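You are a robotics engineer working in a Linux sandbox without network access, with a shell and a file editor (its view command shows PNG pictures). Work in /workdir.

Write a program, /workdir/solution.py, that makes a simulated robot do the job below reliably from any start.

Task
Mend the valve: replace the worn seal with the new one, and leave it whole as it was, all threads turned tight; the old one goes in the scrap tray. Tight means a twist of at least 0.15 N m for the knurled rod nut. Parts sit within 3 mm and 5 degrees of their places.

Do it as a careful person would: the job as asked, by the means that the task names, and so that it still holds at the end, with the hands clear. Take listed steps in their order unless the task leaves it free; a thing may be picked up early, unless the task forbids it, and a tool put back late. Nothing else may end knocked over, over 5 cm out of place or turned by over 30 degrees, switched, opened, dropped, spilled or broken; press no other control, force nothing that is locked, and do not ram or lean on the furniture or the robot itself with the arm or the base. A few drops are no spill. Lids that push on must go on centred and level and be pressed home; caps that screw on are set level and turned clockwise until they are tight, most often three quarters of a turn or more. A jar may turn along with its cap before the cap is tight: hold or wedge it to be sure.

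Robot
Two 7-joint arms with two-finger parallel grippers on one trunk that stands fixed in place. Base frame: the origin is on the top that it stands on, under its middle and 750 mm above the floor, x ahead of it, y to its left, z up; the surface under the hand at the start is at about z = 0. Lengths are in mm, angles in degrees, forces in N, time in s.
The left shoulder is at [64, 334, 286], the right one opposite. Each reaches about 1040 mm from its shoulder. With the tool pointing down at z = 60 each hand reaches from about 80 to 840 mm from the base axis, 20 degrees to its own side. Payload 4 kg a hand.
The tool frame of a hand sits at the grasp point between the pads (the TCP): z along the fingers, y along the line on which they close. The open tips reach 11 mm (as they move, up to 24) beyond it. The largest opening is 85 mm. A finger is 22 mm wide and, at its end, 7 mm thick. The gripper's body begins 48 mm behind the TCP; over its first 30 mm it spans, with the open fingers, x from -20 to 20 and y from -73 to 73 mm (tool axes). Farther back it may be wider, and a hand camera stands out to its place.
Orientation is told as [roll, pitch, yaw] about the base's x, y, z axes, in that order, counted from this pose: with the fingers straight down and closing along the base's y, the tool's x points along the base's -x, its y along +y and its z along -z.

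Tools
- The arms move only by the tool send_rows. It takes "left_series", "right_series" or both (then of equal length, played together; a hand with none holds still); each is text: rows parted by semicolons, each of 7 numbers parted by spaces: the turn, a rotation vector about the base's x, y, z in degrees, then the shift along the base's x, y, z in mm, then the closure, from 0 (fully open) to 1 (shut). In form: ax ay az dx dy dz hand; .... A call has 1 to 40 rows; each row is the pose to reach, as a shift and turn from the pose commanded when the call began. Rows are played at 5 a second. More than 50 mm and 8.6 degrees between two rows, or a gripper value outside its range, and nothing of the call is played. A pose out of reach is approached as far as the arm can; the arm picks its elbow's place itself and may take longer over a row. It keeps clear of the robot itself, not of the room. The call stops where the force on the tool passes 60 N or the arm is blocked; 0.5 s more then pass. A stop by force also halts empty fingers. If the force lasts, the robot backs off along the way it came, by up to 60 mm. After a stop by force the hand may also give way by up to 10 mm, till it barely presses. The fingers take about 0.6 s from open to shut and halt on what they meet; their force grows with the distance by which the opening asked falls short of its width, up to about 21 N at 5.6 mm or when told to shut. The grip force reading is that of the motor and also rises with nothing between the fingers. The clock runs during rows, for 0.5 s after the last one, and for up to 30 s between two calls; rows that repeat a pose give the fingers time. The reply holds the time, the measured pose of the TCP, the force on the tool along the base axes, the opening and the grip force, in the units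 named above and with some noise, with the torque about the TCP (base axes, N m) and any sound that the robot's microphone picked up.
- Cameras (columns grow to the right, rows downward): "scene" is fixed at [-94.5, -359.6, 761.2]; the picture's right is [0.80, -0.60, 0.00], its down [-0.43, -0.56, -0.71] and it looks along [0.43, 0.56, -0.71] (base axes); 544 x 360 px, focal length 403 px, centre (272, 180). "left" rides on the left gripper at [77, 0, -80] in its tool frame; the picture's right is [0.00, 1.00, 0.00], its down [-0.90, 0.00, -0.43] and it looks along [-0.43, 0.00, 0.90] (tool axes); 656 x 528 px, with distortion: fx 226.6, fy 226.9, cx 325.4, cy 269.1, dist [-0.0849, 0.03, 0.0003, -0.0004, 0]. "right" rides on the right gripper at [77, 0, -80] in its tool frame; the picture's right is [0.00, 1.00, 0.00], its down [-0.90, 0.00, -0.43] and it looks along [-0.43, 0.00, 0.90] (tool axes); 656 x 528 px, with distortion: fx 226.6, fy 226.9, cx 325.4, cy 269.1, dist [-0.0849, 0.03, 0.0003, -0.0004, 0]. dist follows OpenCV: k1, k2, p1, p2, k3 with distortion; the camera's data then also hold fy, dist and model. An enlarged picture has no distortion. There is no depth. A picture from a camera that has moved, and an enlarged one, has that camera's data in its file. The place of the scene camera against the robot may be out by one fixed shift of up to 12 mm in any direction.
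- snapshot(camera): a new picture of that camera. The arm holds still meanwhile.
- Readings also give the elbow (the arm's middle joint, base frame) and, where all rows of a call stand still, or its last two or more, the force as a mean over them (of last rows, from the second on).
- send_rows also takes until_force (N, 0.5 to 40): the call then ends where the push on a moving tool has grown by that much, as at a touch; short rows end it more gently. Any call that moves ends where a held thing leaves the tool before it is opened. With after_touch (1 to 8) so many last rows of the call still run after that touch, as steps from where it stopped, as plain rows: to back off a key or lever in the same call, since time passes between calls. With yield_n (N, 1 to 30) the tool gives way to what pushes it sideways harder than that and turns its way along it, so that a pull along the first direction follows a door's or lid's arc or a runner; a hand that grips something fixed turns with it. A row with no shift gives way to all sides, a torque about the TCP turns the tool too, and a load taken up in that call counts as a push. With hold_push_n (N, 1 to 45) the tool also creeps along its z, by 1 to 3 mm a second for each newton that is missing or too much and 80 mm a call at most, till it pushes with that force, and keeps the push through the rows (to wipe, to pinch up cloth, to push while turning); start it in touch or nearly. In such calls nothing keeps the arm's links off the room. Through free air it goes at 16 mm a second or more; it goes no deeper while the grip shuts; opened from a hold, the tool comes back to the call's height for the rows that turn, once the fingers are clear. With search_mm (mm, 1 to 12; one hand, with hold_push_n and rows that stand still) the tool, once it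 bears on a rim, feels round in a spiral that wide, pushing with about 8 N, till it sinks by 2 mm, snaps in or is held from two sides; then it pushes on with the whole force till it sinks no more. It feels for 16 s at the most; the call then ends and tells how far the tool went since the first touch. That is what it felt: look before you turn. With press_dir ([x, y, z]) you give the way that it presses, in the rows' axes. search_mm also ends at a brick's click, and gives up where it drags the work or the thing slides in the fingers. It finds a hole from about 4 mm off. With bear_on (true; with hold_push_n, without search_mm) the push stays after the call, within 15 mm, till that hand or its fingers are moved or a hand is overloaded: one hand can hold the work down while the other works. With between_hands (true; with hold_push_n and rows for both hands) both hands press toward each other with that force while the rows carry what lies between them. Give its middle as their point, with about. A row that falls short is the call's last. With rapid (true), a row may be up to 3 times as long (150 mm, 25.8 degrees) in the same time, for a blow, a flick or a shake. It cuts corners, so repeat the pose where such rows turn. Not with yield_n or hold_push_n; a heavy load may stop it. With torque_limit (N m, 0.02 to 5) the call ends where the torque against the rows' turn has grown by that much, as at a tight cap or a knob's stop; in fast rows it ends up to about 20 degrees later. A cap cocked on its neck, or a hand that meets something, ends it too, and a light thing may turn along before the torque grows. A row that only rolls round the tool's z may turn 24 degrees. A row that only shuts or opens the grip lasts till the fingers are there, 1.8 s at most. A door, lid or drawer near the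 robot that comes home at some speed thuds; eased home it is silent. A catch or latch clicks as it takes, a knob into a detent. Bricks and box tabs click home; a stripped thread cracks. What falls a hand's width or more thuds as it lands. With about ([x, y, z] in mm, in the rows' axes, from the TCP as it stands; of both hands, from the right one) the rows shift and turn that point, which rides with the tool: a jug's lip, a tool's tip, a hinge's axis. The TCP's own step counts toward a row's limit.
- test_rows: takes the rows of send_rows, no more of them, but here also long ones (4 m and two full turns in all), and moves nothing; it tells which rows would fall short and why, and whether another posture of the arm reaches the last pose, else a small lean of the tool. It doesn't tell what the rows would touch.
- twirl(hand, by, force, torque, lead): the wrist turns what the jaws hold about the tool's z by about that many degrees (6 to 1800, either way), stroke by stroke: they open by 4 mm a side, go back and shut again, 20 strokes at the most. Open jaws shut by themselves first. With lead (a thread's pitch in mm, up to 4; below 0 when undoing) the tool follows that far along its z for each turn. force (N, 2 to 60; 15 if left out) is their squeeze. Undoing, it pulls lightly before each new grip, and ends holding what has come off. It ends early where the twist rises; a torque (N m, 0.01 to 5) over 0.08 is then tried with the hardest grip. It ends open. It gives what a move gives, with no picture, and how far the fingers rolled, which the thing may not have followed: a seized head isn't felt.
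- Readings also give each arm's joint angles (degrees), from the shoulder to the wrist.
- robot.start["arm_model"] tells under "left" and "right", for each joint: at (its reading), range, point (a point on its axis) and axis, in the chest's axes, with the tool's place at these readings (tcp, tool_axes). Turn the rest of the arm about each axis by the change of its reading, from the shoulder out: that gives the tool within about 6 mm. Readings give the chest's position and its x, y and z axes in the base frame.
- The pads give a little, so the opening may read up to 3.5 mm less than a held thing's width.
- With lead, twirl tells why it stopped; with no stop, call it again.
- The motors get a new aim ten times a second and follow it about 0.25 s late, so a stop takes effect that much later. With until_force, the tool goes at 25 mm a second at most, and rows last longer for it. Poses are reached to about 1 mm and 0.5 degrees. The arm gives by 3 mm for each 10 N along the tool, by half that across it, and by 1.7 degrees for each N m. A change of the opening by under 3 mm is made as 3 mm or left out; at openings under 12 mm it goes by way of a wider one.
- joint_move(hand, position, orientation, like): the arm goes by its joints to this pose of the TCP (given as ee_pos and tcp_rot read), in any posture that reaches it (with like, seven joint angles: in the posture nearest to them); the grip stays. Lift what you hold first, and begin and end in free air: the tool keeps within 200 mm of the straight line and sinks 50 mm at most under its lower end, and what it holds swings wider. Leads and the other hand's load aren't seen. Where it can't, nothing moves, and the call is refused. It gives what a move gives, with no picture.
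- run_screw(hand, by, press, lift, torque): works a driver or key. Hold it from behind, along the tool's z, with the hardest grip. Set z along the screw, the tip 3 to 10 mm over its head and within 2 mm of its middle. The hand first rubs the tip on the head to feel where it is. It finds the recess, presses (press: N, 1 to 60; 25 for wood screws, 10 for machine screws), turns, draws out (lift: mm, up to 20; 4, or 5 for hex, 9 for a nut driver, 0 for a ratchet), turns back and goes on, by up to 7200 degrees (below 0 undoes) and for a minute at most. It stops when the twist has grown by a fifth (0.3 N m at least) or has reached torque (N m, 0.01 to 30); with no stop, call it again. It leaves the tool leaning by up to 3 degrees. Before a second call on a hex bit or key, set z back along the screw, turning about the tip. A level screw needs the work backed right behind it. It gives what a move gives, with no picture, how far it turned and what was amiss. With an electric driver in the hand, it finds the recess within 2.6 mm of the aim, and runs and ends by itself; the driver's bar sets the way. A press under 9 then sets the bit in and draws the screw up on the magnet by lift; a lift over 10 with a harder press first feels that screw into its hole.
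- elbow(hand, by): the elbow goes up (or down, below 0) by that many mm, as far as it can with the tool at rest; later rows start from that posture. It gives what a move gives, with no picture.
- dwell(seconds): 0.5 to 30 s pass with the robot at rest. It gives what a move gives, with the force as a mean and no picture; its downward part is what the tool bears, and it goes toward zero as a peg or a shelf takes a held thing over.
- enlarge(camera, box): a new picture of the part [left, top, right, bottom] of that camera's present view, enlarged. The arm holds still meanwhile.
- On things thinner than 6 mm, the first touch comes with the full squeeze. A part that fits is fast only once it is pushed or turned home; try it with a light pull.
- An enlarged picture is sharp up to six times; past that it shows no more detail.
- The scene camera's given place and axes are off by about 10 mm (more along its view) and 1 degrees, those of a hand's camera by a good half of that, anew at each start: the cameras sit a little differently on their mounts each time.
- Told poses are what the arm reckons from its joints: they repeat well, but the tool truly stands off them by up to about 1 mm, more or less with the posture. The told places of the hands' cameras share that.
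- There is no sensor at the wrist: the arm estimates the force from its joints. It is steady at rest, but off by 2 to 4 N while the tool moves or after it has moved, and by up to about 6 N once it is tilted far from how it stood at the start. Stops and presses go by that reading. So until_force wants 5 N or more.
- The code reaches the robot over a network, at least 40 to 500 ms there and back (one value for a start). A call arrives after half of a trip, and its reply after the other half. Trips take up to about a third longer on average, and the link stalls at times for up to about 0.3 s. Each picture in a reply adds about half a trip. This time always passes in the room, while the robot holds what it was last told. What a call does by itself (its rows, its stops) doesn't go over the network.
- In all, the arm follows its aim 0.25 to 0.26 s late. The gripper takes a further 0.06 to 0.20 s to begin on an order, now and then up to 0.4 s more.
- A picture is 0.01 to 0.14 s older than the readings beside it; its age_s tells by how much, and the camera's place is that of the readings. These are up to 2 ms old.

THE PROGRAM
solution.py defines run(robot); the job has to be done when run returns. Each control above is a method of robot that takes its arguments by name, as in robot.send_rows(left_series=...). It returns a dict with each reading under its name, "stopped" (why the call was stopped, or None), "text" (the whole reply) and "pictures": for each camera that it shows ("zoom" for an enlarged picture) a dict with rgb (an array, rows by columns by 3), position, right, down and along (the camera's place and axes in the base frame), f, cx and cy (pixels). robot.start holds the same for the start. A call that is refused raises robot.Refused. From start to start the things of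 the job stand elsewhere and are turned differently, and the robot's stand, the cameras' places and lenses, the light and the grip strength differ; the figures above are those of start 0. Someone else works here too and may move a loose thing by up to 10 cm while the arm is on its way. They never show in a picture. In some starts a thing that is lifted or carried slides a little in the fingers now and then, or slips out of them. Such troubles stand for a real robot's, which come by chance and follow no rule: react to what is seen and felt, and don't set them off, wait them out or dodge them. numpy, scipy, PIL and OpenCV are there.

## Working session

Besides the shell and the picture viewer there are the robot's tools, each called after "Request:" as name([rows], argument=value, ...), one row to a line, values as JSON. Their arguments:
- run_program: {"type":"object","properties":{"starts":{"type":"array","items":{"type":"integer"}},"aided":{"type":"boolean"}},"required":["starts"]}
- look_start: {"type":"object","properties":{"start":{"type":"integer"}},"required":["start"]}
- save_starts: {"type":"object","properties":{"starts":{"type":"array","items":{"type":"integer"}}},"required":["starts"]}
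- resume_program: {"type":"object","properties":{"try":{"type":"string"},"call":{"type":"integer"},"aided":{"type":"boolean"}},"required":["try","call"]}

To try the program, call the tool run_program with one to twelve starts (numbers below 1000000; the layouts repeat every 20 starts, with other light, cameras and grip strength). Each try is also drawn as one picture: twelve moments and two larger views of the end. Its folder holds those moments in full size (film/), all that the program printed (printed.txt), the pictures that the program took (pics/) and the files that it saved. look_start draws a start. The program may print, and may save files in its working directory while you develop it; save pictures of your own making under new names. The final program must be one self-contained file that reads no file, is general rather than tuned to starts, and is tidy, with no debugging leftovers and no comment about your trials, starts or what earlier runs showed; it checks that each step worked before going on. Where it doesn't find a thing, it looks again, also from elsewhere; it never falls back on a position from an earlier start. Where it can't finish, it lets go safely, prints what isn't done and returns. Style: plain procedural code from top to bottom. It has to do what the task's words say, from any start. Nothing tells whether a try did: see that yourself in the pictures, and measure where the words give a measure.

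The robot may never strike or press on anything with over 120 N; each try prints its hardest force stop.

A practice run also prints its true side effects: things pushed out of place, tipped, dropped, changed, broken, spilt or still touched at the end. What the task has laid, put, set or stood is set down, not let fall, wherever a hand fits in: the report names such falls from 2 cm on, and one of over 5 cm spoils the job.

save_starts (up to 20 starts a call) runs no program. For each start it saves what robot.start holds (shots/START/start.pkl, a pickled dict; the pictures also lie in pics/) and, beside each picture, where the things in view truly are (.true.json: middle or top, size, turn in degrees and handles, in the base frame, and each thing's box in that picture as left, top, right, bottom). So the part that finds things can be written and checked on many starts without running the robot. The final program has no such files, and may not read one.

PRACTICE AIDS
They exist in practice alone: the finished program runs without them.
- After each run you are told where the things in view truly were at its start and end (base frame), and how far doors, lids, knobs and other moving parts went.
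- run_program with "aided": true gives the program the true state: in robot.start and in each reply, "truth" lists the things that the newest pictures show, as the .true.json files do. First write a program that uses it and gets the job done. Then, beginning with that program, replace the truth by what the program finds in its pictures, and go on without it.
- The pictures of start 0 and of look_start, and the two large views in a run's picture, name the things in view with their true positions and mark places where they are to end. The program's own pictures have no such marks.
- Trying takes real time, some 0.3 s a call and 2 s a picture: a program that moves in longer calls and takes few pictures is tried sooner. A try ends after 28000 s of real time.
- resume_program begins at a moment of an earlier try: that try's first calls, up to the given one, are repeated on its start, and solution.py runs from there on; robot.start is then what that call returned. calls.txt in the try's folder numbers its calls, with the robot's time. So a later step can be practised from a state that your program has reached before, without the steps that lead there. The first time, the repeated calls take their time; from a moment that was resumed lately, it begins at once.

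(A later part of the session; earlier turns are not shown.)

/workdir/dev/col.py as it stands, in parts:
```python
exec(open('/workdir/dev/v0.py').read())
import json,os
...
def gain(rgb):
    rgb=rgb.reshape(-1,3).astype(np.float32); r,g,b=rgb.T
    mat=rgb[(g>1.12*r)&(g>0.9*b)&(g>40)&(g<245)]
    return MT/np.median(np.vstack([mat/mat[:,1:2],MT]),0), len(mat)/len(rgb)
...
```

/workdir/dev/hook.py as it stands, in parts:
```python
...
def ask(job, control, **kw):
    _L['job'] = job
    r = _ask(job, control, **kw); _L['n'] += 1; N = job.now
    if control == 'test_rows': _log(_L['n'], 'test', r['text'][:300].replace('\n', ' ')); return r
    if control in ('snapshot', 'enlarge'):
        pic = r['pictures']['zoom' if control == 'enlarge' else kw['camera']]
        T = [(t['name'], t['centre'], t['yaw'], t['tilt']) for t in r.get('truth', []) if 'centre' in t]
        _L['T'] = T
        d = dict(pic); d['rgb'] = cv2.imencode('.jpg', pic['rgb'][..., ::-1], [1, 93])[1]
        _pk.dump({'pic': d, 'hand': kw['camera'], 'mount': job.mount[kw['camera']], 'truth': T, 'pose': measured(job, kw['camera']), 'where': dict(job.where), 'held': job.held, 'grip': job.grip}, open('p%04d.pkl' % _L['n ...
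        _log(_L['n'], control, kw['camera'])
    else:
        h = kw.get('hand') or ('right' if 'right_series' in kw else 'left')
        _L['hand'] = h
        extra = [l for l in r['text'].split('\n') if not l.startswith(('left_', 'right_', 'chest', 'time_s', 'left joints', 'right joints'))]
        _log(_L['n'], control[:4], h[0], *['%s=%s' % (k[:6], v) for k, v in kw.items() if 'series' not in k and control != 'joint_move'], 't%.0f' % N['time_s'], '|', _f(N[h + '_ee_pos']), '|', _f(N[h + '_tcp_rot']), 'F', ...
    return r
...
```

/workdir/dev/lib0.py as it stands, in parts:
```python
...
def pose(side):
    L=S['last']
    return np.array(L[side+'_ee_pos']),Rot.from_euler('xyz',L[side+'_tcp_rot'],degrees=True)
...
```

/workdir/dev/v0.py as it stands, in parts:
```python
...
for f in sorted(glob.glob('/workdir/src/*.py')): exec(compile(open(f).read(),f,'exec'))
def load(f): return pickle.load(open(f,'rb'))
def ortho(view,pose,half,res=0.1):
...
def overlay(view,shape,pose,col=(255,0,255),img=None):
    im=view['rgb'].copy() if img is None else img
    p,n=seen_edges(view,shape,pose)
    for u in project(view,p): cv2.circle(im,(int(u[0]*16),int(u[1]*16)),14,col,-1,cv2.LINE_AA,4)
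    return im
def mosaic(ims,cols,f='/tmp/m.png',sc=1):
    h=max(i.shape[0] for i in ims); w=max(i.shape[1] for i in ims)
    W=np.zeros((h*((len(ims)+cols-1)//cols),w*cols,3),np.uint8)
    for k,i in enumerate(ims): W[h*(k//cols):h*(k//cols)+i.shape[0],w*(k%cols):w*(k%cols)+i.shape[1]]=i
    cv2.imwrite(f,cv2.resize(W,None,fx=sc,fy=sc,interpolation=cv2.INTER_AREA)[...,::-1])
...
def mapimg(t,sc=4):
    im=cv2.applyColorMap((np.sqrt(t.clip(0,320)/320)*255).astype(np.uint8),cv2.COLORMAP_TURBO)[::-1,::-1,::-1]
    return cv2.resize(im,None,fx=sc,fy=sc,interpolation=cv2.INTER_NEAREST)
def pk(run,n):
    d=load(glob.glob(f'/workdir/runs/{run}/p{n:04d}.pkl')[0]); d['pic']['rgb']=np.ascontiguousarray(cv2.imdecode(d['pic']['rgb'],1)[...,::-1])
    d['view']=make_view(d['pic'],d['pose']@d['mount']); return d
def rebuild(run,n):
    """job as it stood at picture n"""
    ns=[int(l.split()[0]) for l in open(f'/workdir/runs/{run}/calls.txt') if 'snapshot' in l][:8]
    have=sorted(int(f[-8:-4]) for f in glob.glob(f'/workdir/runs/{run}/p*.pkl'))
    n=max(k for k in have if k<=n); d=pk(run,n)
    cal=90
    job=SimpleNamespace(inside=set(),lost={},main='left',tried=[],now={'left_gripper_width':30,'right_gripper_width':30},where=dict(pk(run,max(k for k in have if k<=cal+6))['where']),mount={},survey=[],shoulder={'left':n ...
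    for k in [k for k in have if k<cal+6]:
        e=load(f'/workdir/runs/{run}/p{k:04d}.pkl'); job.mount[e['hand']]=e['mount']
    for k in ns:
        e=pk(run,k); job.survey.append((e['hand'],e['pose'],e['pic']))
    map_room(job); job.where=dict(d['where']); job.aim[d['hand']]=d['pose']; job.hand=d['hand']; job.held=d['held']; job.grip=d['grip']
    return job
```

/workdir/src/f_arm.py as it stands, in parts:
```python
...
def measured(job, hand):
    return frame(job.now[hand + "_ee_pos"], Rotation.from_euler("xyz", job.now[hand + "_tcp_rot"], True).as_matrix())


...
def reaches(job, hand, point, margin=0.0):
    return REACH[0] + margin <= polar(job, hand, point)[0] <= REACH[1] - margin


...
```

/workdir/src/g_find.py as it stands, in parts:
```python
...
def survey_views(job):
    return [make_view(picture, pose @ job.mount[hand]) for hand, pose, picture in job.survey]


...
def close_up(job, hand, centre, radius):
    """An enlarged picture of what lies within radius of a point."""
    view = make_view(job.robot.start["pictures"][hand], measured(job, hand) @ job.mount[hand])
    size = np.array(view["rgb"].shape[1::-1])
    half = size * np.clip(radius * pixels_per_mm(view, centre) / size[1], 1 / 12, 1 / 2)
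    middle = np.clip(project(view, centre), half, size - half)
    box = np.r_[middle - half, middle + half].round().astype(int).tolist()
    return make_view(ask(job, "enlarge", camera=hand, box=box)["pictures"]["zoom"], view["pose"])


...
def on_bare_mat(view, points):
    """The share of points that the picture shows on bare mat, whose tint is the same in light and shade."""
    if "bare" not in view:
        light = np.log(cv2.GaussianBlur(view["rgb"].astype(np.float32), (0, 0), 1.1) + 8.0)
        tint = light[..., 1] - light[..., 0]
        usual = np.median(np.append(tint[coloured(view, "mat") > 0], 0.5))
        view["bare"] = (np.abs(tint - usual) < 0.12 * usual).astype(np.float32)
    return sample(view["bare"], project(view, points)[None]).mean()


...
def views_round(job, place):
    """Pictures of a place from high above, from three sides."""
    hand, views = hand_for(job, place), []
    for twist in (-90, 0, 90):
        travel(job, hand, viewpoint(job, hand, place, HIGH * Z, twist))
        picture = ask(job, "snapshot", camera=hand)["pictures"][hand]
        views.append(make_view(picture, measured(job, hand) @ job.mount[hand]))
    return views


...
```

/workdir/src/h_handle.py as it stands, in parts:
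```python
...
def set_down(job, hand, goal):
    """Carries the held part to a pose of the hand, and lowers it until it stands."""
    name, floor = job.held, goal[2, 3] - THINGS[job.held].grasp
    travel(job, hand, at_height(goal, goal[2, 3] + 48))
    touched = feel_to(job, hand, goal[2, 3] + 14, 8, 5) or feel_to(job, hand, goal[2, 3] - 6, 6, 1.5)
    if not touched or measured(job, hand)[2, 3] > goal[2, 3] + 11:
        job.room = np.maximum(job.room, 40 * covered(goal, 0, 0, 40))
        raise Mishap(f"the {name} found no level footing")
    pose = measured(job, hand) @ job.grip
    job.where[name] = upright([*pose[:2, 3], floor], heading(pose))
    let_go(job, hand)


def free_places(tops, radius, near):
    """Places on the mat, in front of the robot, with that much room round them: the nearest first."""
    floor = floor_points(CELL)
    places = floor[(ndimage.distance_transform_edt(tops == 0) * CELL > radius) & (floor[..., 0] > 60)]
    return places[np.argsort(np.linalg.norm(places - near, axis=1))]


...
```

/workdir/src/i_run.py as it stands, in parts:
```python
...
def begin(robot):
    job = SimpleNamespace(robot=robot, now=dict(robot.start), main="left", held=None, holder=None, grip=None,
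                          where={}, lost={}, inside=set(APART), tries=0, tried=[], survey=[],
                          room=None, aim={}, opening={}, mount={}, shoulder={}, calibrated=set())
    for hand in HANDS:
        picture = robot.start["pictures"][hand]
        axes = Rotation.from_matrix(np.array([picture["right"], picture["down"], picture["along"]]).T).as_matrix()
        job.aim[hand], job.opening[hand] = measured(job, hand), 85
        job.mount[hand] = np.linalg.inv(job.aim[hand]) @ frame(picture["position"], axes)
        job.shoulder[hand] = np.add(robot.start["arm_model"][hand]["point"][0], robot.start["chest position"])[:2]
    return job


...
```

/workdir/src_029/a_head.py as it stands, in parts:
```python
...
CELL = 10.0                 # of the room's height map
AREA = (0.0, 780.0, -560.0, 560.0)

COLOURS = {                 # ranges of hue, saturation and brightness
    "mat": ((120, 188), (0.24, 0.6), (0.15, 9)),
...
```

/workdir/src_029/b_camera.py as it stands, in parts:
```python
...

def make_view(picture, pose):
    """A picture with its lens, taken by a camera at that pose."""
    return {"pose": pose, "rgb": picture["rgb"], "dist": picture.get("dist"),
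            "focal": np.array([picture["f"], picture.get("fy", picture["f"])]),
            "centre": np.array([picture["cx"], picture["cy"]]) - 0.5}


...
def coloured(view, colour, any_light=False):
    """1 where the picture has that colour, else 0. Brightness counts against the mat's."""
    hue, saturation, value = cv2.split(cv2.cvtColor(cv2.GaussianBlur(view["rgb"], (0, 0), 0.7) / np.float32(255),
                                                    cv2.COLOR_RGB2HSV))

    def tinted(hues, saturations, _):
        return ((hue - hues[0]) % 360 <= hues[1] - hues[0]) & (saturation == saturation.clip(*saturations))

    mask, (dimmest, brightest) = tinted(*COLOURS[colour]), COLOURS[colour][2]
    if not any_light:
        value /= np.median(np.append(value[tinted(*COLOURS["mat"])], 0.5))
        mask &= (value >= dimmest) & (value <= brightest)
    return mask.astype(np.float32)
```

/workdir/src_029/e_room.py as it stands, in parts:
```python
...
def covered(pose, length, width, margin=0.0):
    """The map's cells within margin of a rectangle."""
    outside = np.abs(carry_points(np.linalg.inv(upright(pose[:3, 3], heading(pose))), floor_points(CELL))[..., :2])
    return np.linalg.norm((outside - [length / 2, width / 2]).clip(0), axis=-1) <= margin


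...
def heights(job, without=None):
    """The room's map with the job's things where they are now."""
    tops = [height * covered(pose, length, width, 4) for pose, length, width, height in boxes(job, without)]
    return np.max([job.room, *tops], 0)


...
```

```bash
cd /workdir && cp -r src src_032 && cat dev/ed.py && python3 - <<'E'
exec(open('/workdir/dev/ed.py').read())
import re
def rep(f,a,b):
    s=open('src/'+f).read(); assert s.count(a)==1,(f,a,s.count(a)); open('src/'+f,'w').write(s.replace(a,b))
rep('a_head.py','''COLOURS = {                 # ranges''','''MAT_TINT = np.array([0.61, 1.0, 0.84])      # red, green and blue, as a camera without a colour cast shows them
COLOURS = {                 # ranges''')
rep('b_camera.py','''def make_view(picture, pose):
    """A picture with its lens, taken by a camera at that pose."""
    return {"pose": pose, "rgb": picture["rgb"], "dist": picture.get("dist"),
''','''def colour_gain(picture):
    """The factors for red, green and blue that take a camera's colour cast out, judged by the mat."""
    red, green, blue = np.moveaxis(picture["rgb"].astype(float), 2, 0)
    mat = picture["rgb"][(green > 1.12 * red) & (green > 0.9 * blue) & (green > 40) & (green < 245)]
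    return np.float32(MAT_TINT / np.median(np.vstack([mat / mat[:, 1:2], MAT_TINT]), 0))


def make_view(job, hand, pose, picture):
    """A picture taken with a hand at that pose: its true colours, its lens and its camera's pose."""
    return {"pose": pose @ job.mount[hand], "rgb": picture["rgb"] * job.gain[hand], "dist": picture.get("dist"),
''')
rep('b_camera.py','''    hue, saturation, value = cv2.split(cv2.cvtColor(cv2.GaussianBlur(view["rgb"], (0, 0), 0.7) / np.float32(255),
                                                    cv2.COLOR_RGB2HSV))
''','''    smooth = cv2.GaussianBlur(view["rgb"], (0, 0), 0.7) / 255
    hue, saturation, value = cv2.split(cv2.cvtColor(smooth, cv2.COLOR_RGB2HSV))
''')
rep('c_fit.py','view["rgb"].astype(np.float32), (0, 0), 1.1)','view["rgb"], (0, 0), 1.1)')
rep('g_find.py','view["rgb"].astype(np.float32), (0, 0), 1.1)','view["rgb"], (0, 0), 1.1)')
rep('g_find.py','''    return [make_view(picture, pose @ job.mount[hand]) for hand, pose, picture in job.survey]''','''    return [make_view(job, *shot) for shot in job.survey]''')
rep('g_find.py','''    view = make_view(job.robot.start["pictures"][hand], measured(job, hand) @ job.mount[hand])
''','''    pose = measured(job, hand)
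    view = make_view(job, hand, pose, job.robot.start["pictures"][hand])
''')
rep('g_find.py','''    return make_view(ask(job, "enlarge", camera=hand, box=box)["pictures"]["zoom"], view["pose"])''','''    return make_view(job, hand, pose, ask(job, "enlarge", camera=hand, box=box)["pictures"]["zoom"])''')
rep('g_find.py','''        views.append(make_view(picture, measured(job, hand) @ job.mount[hand]))''','''        views.append(make_view(job, hand, measured(job, hand), picture))''')
rep('i_run.py','''room=None, aim={}, opening={}, mount={}, shoulder={}, calibrated=set())''','''room=None, aim={}, opening={}, mount={}, gain={}, shoulder={}, calibrated=set())''')
rep('i_run.py','''        job.shoulder[hand] = np.add''','''        job.gain[hand] = colour_gain(picture)
        job.shoulder[hand] = np.add''')
rep('h_handle.py','40 * covered(goal, 0, 0, 40)','35 * covered(goal, 0, 0, 40)')
s=open('dev/hook.py').read()
s=s.replace("'mount': job.mount[kw['camera']],","'mount': job.mount[kw['camera']], 'gain': job.gain[kw['camera']],")
open('dev/hook.py','w').write(s)
s=open('dev/v0.py').read()
s=s.replace("def load(f)","""def mkview(pic,pose,gain=np.ones(3,np.float32)): return make_view(SimpleNamespace(mount={0:np.eye(4)},gain={0:gain}),0,pose,pic)
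def load(f)""")
s=s.replace("d['view']=make_view(d['pic'],d['pose']@d['mount'])","d['view']=mkview(d['pic'],d['pose']@d['mount'],d.get('gain',np.ones(3,np.float32)))")
s=s.replace("im=view['rgb'].copy() if img is None else img","im=view['rgb'].clip(0,255).astype(np.uint8) if img is None else img")
s=s.replace("mount={},survey=[]","mount={},gain={},survey=[]").replace("job.mount[e['hand']]=e['mount']","job.mount[e['hand']]=e['mount']; job.gain[e['hand']]=e.get('gain',np.ones(3,np.float32))")
s=s.replace("=i\n","=i.clip(0,255)\n")
open('dev/v0.py','w').write(s)
E
grep -n "make_view" dev/*.py dev/*.sh | head; ./build.sh hook; python3 dev/lint.py | grep -v "shadow\|unused local"; awk 'length>120' src/*.py; cat dev/t9.sh
```

```text
def sub(p,a,b,n=1):
    p='/workdir/'+p; s=open(p).read(); assert a in s,(p,a); open(p,'w').write(s.replace(a,b) if n==0 else s.replace(a,b,n))
def cut(p,a,b,new):
    p='/workdir/'+p; s=open(p).read(); i=s.index(a); j=s.index(b,i) if b else len(s); open(p,'w').write(s[:i]+new+s[j:])
dev/mkpairs.py:9:    v=make_view(d['pic'],d['pose']@d['mount'])
dev/mkset.py:7:    v=make_view(d['pic'],d['pose']@d['mount'])
dev/t1.py:11:        pic=load(f)['pic']; v=make_view(pic); t=time.time()
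dev/t1.py:17:        return np.r_[np.concatenate([(project(make_view(p,u[:6]),K)-o).ravel()/pixels_per_mm(make_view(p),K[0]) for p,o in obs])/0.2,u[:3]/5,u[3:6]/0.6]
dev/t1.py:20:    v=make_view(obs[1][0],u[:6]); P,q=refine_shape(v,top,P,np.eye(3),[1,1,0,0,0,1],1)
dev/t2.py:8:    d=load(f'runs/003_start0/{f}.pkl'); pic=d['pic']; v=make_view(pic)
dev/t2.py:14:    return np.r_[np.concatenate([(project(make_view(p,u[:6]),K)-o).ravel()/pixels_per_mm(make_view(p),K[0]) for p,o in obs])/0.2,u[:3]/5,u[3:6]/0.6]
dev/t3.py:8:    v=make_view(load(f'runs/007_start0/{f}.pkl')['pic'],M)
dev/t4.py:10:    v=make_view(d['pic'],M)
dev/t5.py:5:    views=[make_view(load(f'runs/009_start{s}/{f}_survey.pkl')['pic']) for f in('004','006','009','011','013')]
1521 lines
unused ['NUT', 'NUT_BELOW', 'SEAL', '_time']
long [1467, 1478, 1483, 1484, 1501, 1502, 1503, 1508]
export OMP_NUM_THREADS=1 OPENBLAS_NUM_THREADS=1; cd /workdir
(python3 dev/t9.py 0 "$@" > /tmp/t9a.txt 2>&1 &  python3 dev/t9.py 1 "$@" > /tmp/t9b.txt 2>&1; wait); sort -n /tmp/t9a.txt /tmp/t9b.txt > /tmp/t9.txt; wc -l < /tmp/t9.txt; grep -c BAD /tmp/t9.txt
```

Request:
run_program(starts=[317,319,338,361,245,253,254,256])

```text
start 317: the program ran to its end; ended at 1124 s after 499 calls; force stops 0; side effects: none; picture: runs/037_start317/film.png
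truly, at the start (base frame, mm): new seal middle [349.0, 35.0, 7.0], turned 163.0 degrees; air barrel middle [240.0, 122.0, 60.0], turned -90.0 degrees; brass piston middle [240.0, 122.0, 76.0], turned -90.0 degrees; end cover middle [240.0, 122.0, 82.0], turned -90.0 degrees; knurled rod nut middle [240.0, 148.0, 97.0], turned -90.0 degrees; knurled rod nut middle [240.0, 96.0, 97.0], turned -90.0 degrees; scrap tray top [214.0, -103.0, 4.0], turned -58.0 degrees; valve leaflet middle [509.0, -8.0, 133.0], turned -98.0 degrees; scrap tray middle [214.0, -103.0, 20.0], turned -58.0 degrees
truly, at the end (base frame, mm): new seal middle [240.0, 122.0, 49.0], turned 74.0 degrees; air barrel middle [240.0, 122.0, 60.0], turned -90.0 degrees; brass piston middle [240.0, 122.0, 76.0], turned -90.0 degrees; end cover middle [240.0, 122.0, 82.0], turned -90.0 degrees; knurled rod nut middle [240.0, 148.0, 97.0], turned 117.0 degrees; knurled rod nut middle [240.0, 96.0, 97.0], turned 125.0 degrees; worn seal middle [216.0, -102.0, 11.0], turned -147.0 degrees; scrap tray top [214.0, -103.0, 4.0], turned -58.0 degrees
The valve is mended, its nuts are tight and the worn seal is in the scrap tray.
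END calls 499 t 1123.7 main right

start 319: the program ran to its end; ended at 1041 s after 479 calls; force stops 0; side effects: none; picture: runs/037_start319/film.png
truly, at the start (base frame, mm): new seal middle [304.0, 84.0, 7.0], turned 4.0 degrees; air barrel middle [240.0, -28.0, 60.0], turned -90.0 degrees; brass piston middle [240.0, -28.0, 76.0], turned -90.0 degrees; end cover middle [240.0, -28.0, 82.0], turned -90.0 degrees; knurled rod nut middle [240.0, -2.0, 97.0], turned -90.0 degrees; knurled rod nut middle [240.0, -54.0, 97.0], turned -90.0 degrees; scrap tray top [290.0, -174.0, 4.0], turned -91.0 degrees; valve leaflet middle [569.0, -84.0, 133.0], turned -92.0 degrees; scrap tray middle [290.0, -174.0, 20.0], turned -91.0 degrees
truly, at the end (base frame, mm): new seal middle [240.0, -28.0, 49.0], turned -30.0 degrees; air barrel middle [240.0, -28.0, 60.0], turned -90.0 degrees; brass piston middle [240.0, -28.0, 76.0], turned -91.0 degrees; end cover middle [240.0, -29.0, 82.0], turned -90.0 degrees; knurled rod nut middle [240.0, -2.0, 97.0], turned 163.0 degrees; knurled rod nut middle [240.0, -54.0, 97.0], turned 141.0 degrees; worn seal middle [291.0, -174.0, 11.0], turned -1.0 degrees; scrap tray top [290.0, -174.0, 4.0], turned -91.0 degrees
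The valve is mended, its nuts are tight and the worn seal is in the scrap tray.
END calls 479 t 1040.8 main left

start 338: the program ran to its end; ended at 1032 s after 469 calls; force stops 0; side effects: none; picture: runs/037_start338/film.png
truly, at the start (base frame, mm): new seal middle [261.0, 161.0, 7.0], turned -147.0 degrees; air barrel middle [190.0, 72.0, 60.0], turned -90.0 degrees; brass piston middle [190.0, 72.0, 76.0], turned -90.0 degrees; end cover middle [190.0, 72.0, 82.0], turned -90.0 degrees; knurled rod nut middle [190.0, 98.0, 97.0], turned -90.0 degrees; knurled rod nut middle [190.0, 46.0, 97.0], turned -90.0 degrees; scrap tray top [174.0, -206.0, 4.0], turned -57.0 degrees; valve leaflet middle [493.0, -42.0, 133.0], turned -69.0 degrees; scrap tray middle [174.0, -206.0, 20.0], turned -57.0 degrees; parts box middle [640.0, 542.0, 23.0], turned -97.0 degrees
truly, at the end (base frame, mm): new seal middle [190.0, 72.0, 49.0], turned 93.0 degrees; air barrel middle [190.0, 72.0, 60.0], turned -90.0 degrees; brass piston middle [190.0, 72.0, 76.0], turned -45.0 degrees; end cover middle [190.0, 72.0, 82.0], turned -90.0 degrees; knurled rod nut middle [190.0, 98.0, 97.0], turned -109.0 degrees; knurled rod nut middle [190.0, 46.0, 97.0], turned 126.0 degrees; worn seal middle [176.0, -205.0, 11.0], turned 33.0 degrees; scrap tray top [174.0, -206.0, 4.0], turned -57.0 degrees; supply carton middle [615.0, -408.0, 55.0], turned -87.0 degrees
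The valve is mended, its nuts are tight and the worn seal is in the scrap tray.
END calls 469 t 1031.8 main left

start 361: the program ran to its end; ended at 668 s after 312 calls; force stops 0; side effects: gv seal is still touched; picture: runs/037_start361/film.png
truly, at the start (base frame, mm): new seal middle [148.0, 147.0, 7.0], turned -136.0 degrees; air barrel middle [240.0, 72.0, 60.0], turned -90.0 degrees; brass piston middle [240.0, 72.0, 76.0], turned -90.0 degrees; end cover middle [240.0, 72.0, 82.0], turned -90.0 degrees; knurled rod nut middle [240.0, 98.0, 97.0], turned -90.0 degrees; knurled rod nut middle [240.0, 46.0, 97.0], turned -90.0 degrees; scrap tray top [240.0, -118.0, 4.0], turned -69.0 degrees; valve leaflet middle [443.0, -46.0, 133.0], turned -91.0 degrees; scrap tray middle [240.0, -118.0, 20.0], turned -69.0 degrees
truly, at the end (base frame, mm): new seal middle [128.0, 141.0, 36.0], turned -143.0 degrees; air barrel middle [340.0, 250.0, 14.0], turned -116.0 degrees; brass piston middle [150.0, 0.0, 15.0], turned 169.0 degrees; end cover middle [240.0, 211.0, 8.0], turned -109.0 degrees; knurled rod nut middle [103.0, 150.0, 7.0], turned 19.0 degrees; knurled rod nut middle [150.0, 70.0, 7.0], turned -112.0 degrees; worn seal middle [243.0, -117.0, 11.0], turned -159.0 degrees; scrap tray top [240.0, -118.0, 4.0], turned -69.0 degrees; scrap tray middle [240.0, -118.0, 20.0], turned -69.0 degrees; valve leaflet middle [443.0, -46.0, 133.0], turned -91.0 degrees
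[call 141] Mishap: the right hand stopped: stopped in row 5 (right hand): the held thing left the tool; the commanded pose is now the measured one.
[call 277] Mishap: the right hand stopped: stopped in row 9 (right hand): the held thing left the tool; the commanded pose is now the measured one.
[call 306] Mishap: there is no room to set the new seal down.
[call 307] Mishap: there is no room to set the new seal down.
[call 308] Mishap: there is no room to set the new seal down.
[call 309] Mishap: there is no room to set the new seal down.
[call 310] Mishap: there is no room to set the new seal down.
[call 311] Mishap: there is no room to set the new seal down.
[call 312] The hands are not clear: there is no room to set the new seal down.
Not done: put on the new seal; put on the barrel; put on the piston; put on the cover; put on the first nut; put on the second nut.
END calls 312 t 668.4 main right

start 245: the program ran to its end; ended at 1084 s after 477 calls; force stops 0; side effects: none; picture: runs/037_start245/film.png
truly, at the start (base frame, mm): new seal middle [183.0, -4.0, 7.0], turned 74.0 degrees; air barrel middle [240.0, 122.0, 60.0], turned -90.0 degrees; brass piston middle [240.0, 122.0, 76.0], turned -90.0 degrees; end cover middle [240.0, 122.0, 82.0], turned -90.0 degrees; knurled rod nut middle [240.0, 148.0, 97.0], turned -90.0 degrees; knurled rod nut middle [240.0, 96.0, 97.0], turned -90.0 degrees; scrap tray top [310.0, -143.0, 4.0], turned -85.0 degrees; valve leaflet middle [572.0, 174.0, 133.0], turned -95.0 degrees; scrap tray middle [310.0, -143.0, 20.0], turned -85.0 degrees; parts box middle [690.0, 592.0, 23.0], turned -97.0 degrees
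truly, at the end (base frame, mm): new seal middle [240.0, 122.0, 49.0], turned 75.0 degrees; air barrel middle [240.0, 122.0, 60.0], turned -90.0 degrees; brass piston middle [240.0, 122.0, 76.0], turned -90.0 degrees; end cover middle [240.0, 122.0, 82.0], turned -90.0 degrees; knurled rod nut middle [240.0, 148.0, 97.0], turned 125.0 degrees; knurled rod nut middle [240.0, 96.0, 97.0], turned 122.0 degrees; worn seal middle [312.0, -143.0, 11.0], turned -175.0 degrees; scrap tray top [310.0, -143.0, 4.0], turned -85.0 degrees
[call 275] Mishap: the new seal sits 1.8 mm off its seat.
The valve is mended, its nuts are tight and the worn seal is in the scrap tray.
END calls 477 t 1084.3 main right

start 253: the program ran to its end; ended at 1118 s after 527 calls; force stops 0; side effects: none; picture: runs/037_start253/film.png
truly, at the start (base frame, mm): new seal middle [243.0, 100.0, 7.0], turned 80.0 degrees; air barrel middle [240.0, -28.0, 60.0], turned -90.0 degrees; brass piston middle [240.0, -28.0, 76.0], turned -90.0 degrees; end cover middle [240.0, -28.0, 82.0], turned -90.0 degrees; knurled rod nut middle [240.0, -2.0, 97.0], turned -90.0 degrees; knurled rod nut middle [240.0, -54.0, 97.0], turned -90.0 degrees; scrap tray top [292.0, -220.0, 4.0], turned -64.0 degrees; valve leaflet middle [506.0, 96.0, 133.0], turned -84.0 degrees; scrap tray middle [292.0, -220.0, 20.0], turned -64.0 degrees; supply carton middle [665.0, -508.0, 55.0], turned -87.0 degrees
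truly, at the end (base frame, mm): air barrel middle [240.0, -28.0, 60.0], turned -90.0 degrees; brass piston middle [240.0, -28.0, 76.0], turned -90.0 degrees; end cover middle [240.0, -28.0, 82.0], turned -90.0 degrees; knurled rod nut middle [240.0, -2.0, 97.0], turned 127.0 degrees; knurled rod nut middle [240.0, -54.0, 97.0], turned -180.0 degrees; worn seal middle [290.0, -222.0, 11.0], turned -155.0 degrees; scrap tray top [292.0, -220.0, 4.0], turned -64.0 degrees
[call 333] Mishap: the first nut is not between the fingers.
[call 364] Mishap: the right hand stopped: stopped in row 14 (right hand): the held thing left the tool; the commanded pose is now the measured one.
The valve is mended, its nuts are tight and the worn seal is in the scrap tray.
END calls 527 t 1117.8 main left

start 254: the program ran to its end; ended at 1087 s after 506 calls; force stops 0; side effects: none; picture: runs/037_start254/film.png
truly, at the start (base frame, mm): new seal middle [154.0, 181.0, 7.0], turned -77.0 degrees; air barrel middle [190.0, -28.0, 60.0], turned -90.0 degrees; brass piston middle [190.0, -28.0, 76.0], turned -90.0 degrees; end cover middle [190.0, -28.0, 82.0], turned -90.0 degrees; knurled rod nut middle [190.0, -2.0, 97.0], turned -90.0 degrees; knurled rod nut middle [190.0, -54.0, 97.0], turned -90.0 degrees; scrap tray top [245.0, -183.0, 4.0], turned -87.0 degrees; valve leaflet middle [481.0, 36.0, 133.0], turned -75.0 degrees; scrap tray middle [245.0, -183.0, 20.0], turned -87.0 degrees
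truly, at the end (base frame, mm): new seal middle [190.0, -28.0, 49.0], turned 28.0 degrees; air barrel middle [190.0, -28.0, 60.0], turned -90.0 degrees; brass piston middle [190.0, -28.0, 76.0], turned 180.0 degrees; end cover middle [190.0, -28.0, 82.0], turned -90.0 degrees; knurled rod nut middle [190.0, -2.0, 97.0], turned -136.0 degrees; knurled rod nut middle [190.0, -54.0, 97.0], turned 152.0 degrees; worn seal middle [248.0, -184.0, 11.0], turned 3.0 degrees; scrap tray top [245.0, -183.0, 4.0], turned -87.0 degrees; supply carton middle [615.0, -508.0, 55.0], turned -87.0 degrees
The valve is mended, its nuts are tight and the worn seal is in the scrap tray.
END calls 506 t 1086.8 main left

start 256: the program ran to its end; ended at 1285 s after 520 calls; force stops 0; side effects: none; picture: runs/037_start256/film.png
truly, at the start (base frame, mm): new seal middle [172.0, 222.0, 7.0], turned -122.0 degrees; air barrel middle [190.0, -28.0, 60.0], turned -90.0 degrees; brass piston middle [190.0, -28.0, 76.0], turned -90.0 degrees; end cover middle [190.0, -28.0, 82.0], turned -90.0 degrees; knurled rod nut middle [190.0, -2.0, 97.0], turned -90.0 degrees; knurled rod nut middle [190.0, -54.0, 97.0], turned -90.0 degrees; scrap tray top [182.0, -188.0, 4.0], turned -70.0 degrees; valve leaflet middle [446.0, -68.0, 133.0], turned -101.0 degrees; scrap tray middle [182.0, -188.0, 20.0], turned -70.0 degrees; parts box middle [640.0, 442.0, 23.0], turned -97.0 degrees
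truly, at the end (base frame, mm): new seal middle [190.0, -28.0, 49.0], turned 13.0 degrees; air barrel middle [190.0, -28.0, 60.0], turned -90.0 degrees; brass piston middle [190.0, -28.0, 76.0], turned -45.0 degrees; end cover middle [190.0, -28.0, 82.0], turned -90.0 degrees; knurled rod nut middle [190.0, -2.0, 97.0], turned 33.0 degrees; knurled rod nut middle [190.0, -54.0, 97.0], turned -107.0 degrees; worn seal middle [184.0, -188.0, 11.0], turned 20.0 degrees; scrap tray top [182.0, -188.0, 4.0], turned -70.0 degrees; supply carton middle [615.0, -508.0, 55.0], turned -87.0 degrees
[call 308] Mishap: the barrel has something in the way of the fingers.
The valve is mended, its nuts are tight and the worn seal is in the scrap tray.
END calls 520 t 1284.5 main left
```

```bash
cd /workdir; cat dev/lg.sh; bash dev/lg.sh 037_start361 268 313 230
```

```text
#!/bin/bash
# lg.sh run from to : compact log between call numbers
awk -v a=$2 -v b=$3 '{ if ($1 ~ /^[0-9]+$/) n=$1; if (n>=a && n<=b && $2!="enlarge" && $2!="snapshot") print }' /workdir/runs/$1/log.txt | sed -E 's/ q [-0-9]+ [-0-9]+ [-0-9]+ ([-0-9]+)/ j7 \1/; s/ Tz [-0-9.]+//; s/stopped in row ([0-9]+) \([a-z]+ hand\)/STOP\1/; s/send //; s/ t0.0//g; s/^ +/  /' | cut -c1-${4:-150}
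268 r t583 | 241.6 -116.7 150.3 | -0.1 -0.1 -158.8 F -0.5 -0.7 -0.1 w 44.0 0.0 j7 -44
269 r t586 | 148.1 147.0 150.0 | 0.2 0.0 179.8 F -1.3 -1.8 -1.2 w 44.0 0.1 j7 -96
  fit 148.04 147.12 0.00 y0.0 -> 147.85 146.27 0.00 y0.0 q0.92
  look new seal OK 
271 r t587 | 148.0 146.1 149.7 | 0.2 0.0 179.8 F -1.2 -0.8 -0.8 w 44.0 0.1 j7 -96
272 r t588 | 147.9 146.4 69.6 | 0.2 0.0 179.8 F -1.8 -1.0 -0.5 w 44.0 0.1 j7 -100
273 r until_=8 t591 | 147.6 146.8 30.3 | 0.2 0.0 179.8 F -2.3 -0.9 0.2 w 44.0 0.1 j7 -102
274 r t592 | 148.0 146.5 30.5 | -0.2 -0.1 179.9 F -1.5 -0.8 0.6 w 27.9 19.8 j7 -102
>> take_hold right new seal
>> check_grip
  fit 147.85 146.27 0.00 y0.0 -> 147.85 146.65 0.32 y0.0 q0.94
  look new seal OK 
  grip 0.10 -0.04 -30.18 y-179.9 t0.2
>> lower_into new seal
276 r t594 | 148.3 145.8 150.3 | -0.3 -0.1 179.8 F -0.3 -1.0 -1.2 w 27.9 19.9 j7 -97
277 r t596 | 217.0 94.0 149.1 | -0.1 0.2 -114.5 F -0.9 -0.8 -0.4 w 0.0 16.6 j7 -33 heard: thud STOP9: the held thing left the tool; the commanded pose is now the measured one
!! MISHAP the right hand stopped: STOP9: the held thing left the tool; the commanded pose is now the measured one
>> recover
>> free_hands
278 r t597 | 217.1 93.8 149.1 | 0.0 0.2 -114.5 F -1.1 -0.8 -0.4 w 0.0 15.8 j7 -33
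279 r t599 | 217.1 93.8 149.1 | 0.0 0.2 -114.5 F -1.1 -0.9 -0.4 w 9.9 0.1 j7 -33
280 l t600 | 369.8 499.5 399.8 | -0.2 -0.1 -151.2 F 0.3 0.8 0.3 w 85.2 0.0 j7 0
281 r t602 | 216.2 93.5 400.4 | -0.1 0.3 -114.5 F -0.9 -1.0 0.0 w 9.9 0.1 j7 -22
282 r t603 | 216.5 93.6 399.9 | 0.0 0.2 -114.5 F -0.9 -1.0 -0.1 w 9.9 0.1 j7 -22
283 join r t607 | 369.8 -500.7 400.3 | -0.2 0.1 151.4 F -1.9 -0.5 0.3 w 9.9 0.1 j7 0
>> put_right new seal
>> find new seal
284 r t612 | 216.8 93.6 399.3 | -0.1 0.0 159.4 F -0.7 -0.1 0.3 w 9.9 0.1 j7 -98
286 r t615 | 217.3 93.9 400.1 | -0.1 -0.1 -110.3 F -0.7 -1.4 -0.3 w 9.9 0.1 j7 -15
288 r t619 | 217.2 94.1 400.1 | 0.0 0.0 -20.3 F -1.0 -1.2 0.5 w 9.9 0.0 j7 64
>> examine new seal
290 r t621 | 150.3 66.1 400.5 | 0.2 -0.2 -77.6 F -0.7 -0.9 -0.2 w 9.9 0.1 j7 8
292 r t627 | 127.8 141.7 400.0 | -0.1 0.3 16.6 F -1.4 -1.1 0.4 w 9.9 0.0 j7 86
293 r t629 | 128.3 140.6 149.6 | 0.0 -0.2 17.0 F -2.3 -0.6 -0.1 w 9.9 0.0 j7 72
  seen at 128 140 0 : 129 141 7 tilt 0 s0.87 []
## SEEN new seal 69 111 7 t0
>> take_up new seal
295 l t632 | 369.8 499.5 399.8 | -0.2 -0.1 -151.2 F 0.3 0.8 0.2 w 85.2 0.1 j7 0
296 r t634 | 128.0 140.6 400.9 | 0.1 -0.1 17.0 F -1.3 -0.4 -0.4 w 9.9 0.1 j7 86
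297 r t635 | 128.0 140.8 400.4 | 0.1 -0.1 17.0 F -1.3 -0.4 -0.4 w 9.9 0.1 j7 86
298 join r t640 | 369.3 -500.5 400.5 | -0.1 -0.1 151.2 F -0.3 -0.3 -0.3 w 9.9 0.0 j7 0
299 test every row is in reach
300 r t643 | 369.6 -500.1 400.3 | 0.0 -0.1 151.3 F -0.3 -0.2 -0.3 w 36.0 0.0 j7 0
301 r t649 | 125.7 141.9 400.1 | -0.1 -0.1 -24.0 F -1.9 -1.3 0.7 w 36.0 0.1 j7 56
302 r t652 | 126.1 142.1 75.5 | -0.1 -0.1 -24.1 F -0.5 -1.6 0.4 w 36.0 0.1 j7 42
303 r until_=8 t656 | 126.0 142.3 25.7 | -0.1 -0.1 -24.1 F -1.1 -2.0 1.1 w 36.0 0.0 j7 39
304 r t657 | 126.1 142.4 25.8 | -0.1 -0.1 -24.1 F -1.1 -1.9 1.4 w 27.6 20.1 j7 39
## TOOK r w28 lean-0
>> free_hands
305 r t658 | 126.1 142.4 25.8 | -0.1 -0.1 -24.1 F -1.1 -1.9 1.5 w 27.6 20.5 j7 39
>> lay_down right
306 r until_=25 t661 | 125.6 142.2 55.0 | -0.1 -0.1 -24.1 F -1.5 -0.8 -1.7 w 27.6 19.5 j7 40
!! MISHAP there is no room to set the new seal down
>> recover
>> free_hands
307 r t662 | 125.6 142.2 54.9 | -0.1 -0.1 -24.1 F -1.5 -0.7 -1.7 w 27.6 19.9 j7 40
>> lay_down right
!! MISHAP there is no room to set the new seal down
>> recover
>> free_hands
308 r t663 | 125.6 142.2 54.9 | -0.1 -0.1 -24.1 F -1.5 -0.7 -1.7 w 27.6 20.6 j7 40
>> lay_down right
!! MISHAP there is no room to set the new seal down
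>> recover
>> free_hands
309 r t664 | 125.5 142.2 54.9 | -0.1 -0.1 -24.1 F -1.5 -0.7 -1.8 w 27.6 20.1 j7 40
>> lay_down right
!! MISHAP there is no room to set the new seal down
>> recover
>> free_hands
310 r t666 | 125.5 142.2 54.9 | -0.1 -0.1 -24.1 F -1.5 -0.7 -1.8 w 27.6 20.1 j7 40
>> lay_down right
!! MISHAP there is no room to set the new seal down
>> recover
>> free_hands
311 r t667 | 125.6 142.2 54.9 | -0.1 -0.1 -24.1 F -1.4 -0.8 -1.8 w 27.6 20.5 j7 40
>> lay_down right
!! MISHAP there is no room to set the new seal down
>> free_hands
312 r t668 | 125.6 142.2 54.9 | -0.1 -0.1 -24.1 F -1.4 -0.7 -1.8 w 27.6 19.5 j7 40
>> lay_down right
!! MISHAP there is no room to set the new seal down
```

View /workdir/runs/037_start361/film.png

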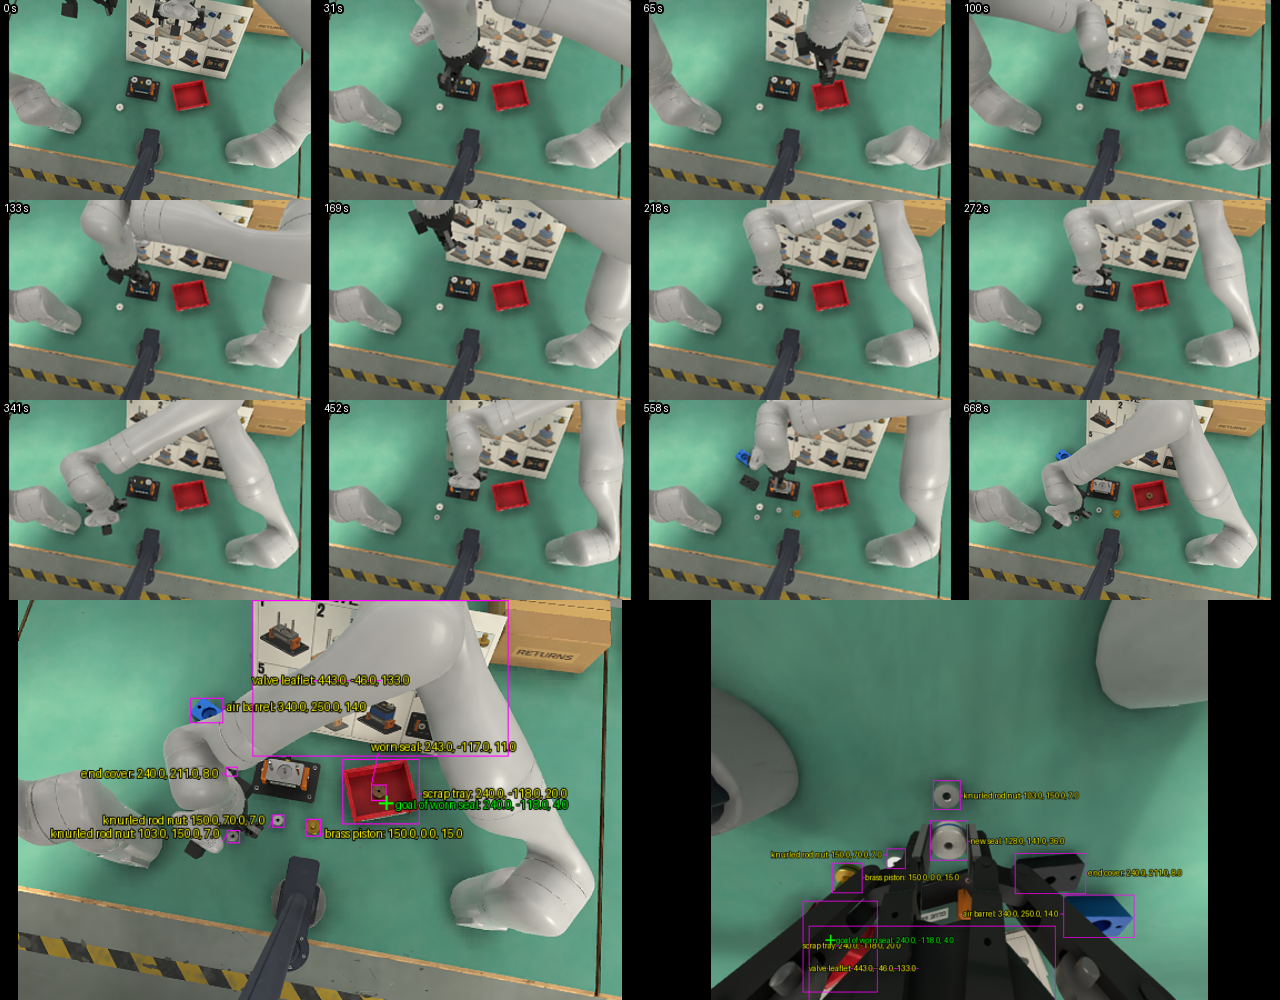

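```bash
cd /workdir && cat > /tmp/a.py <<'E'
exec(open('/workdir/dev/v0.py').read())
job=rebuild('037_start361',294); job.main='right'
print({k:np.round(v[:3,3]) for k,v in job.where.items()})
tops=heights(job); im=mapimg(tops,6).copy()
def px(p): return (int((AREA[3]-p[1])/CELL*6+3),int((AREA[1]-p[0])/CELL*6+3))
for rad,col in ((35,(255,255,0)),(45,(255,128,0)),(60,(255,255,255))):
    P=free_places(tops,rad,job.where['valve'][:3,3])
    P=[p for p in P if reaches(job,'right',p,40)]
    print(rad,len(P))
    for p in P: cv2.circle(im,px(p),1,col,-1)
mosaic([im],1,sc=1.4)
E
python3 /tmp/a.py
```

```text
{'valve': array([240.,  72.,   0.]), 'tray': array([ 242., -117.,    0.]), 'first nut': array([106., 148.,   0.]), 'second nut': array([149.,  70.,   0.]), 'cover': array([240., 211.,   0.]), 'piston': array([150.,   0.,   0.]), 'barrel': array([340., 250.,   0.])}
35 627
45 349
60 148
```

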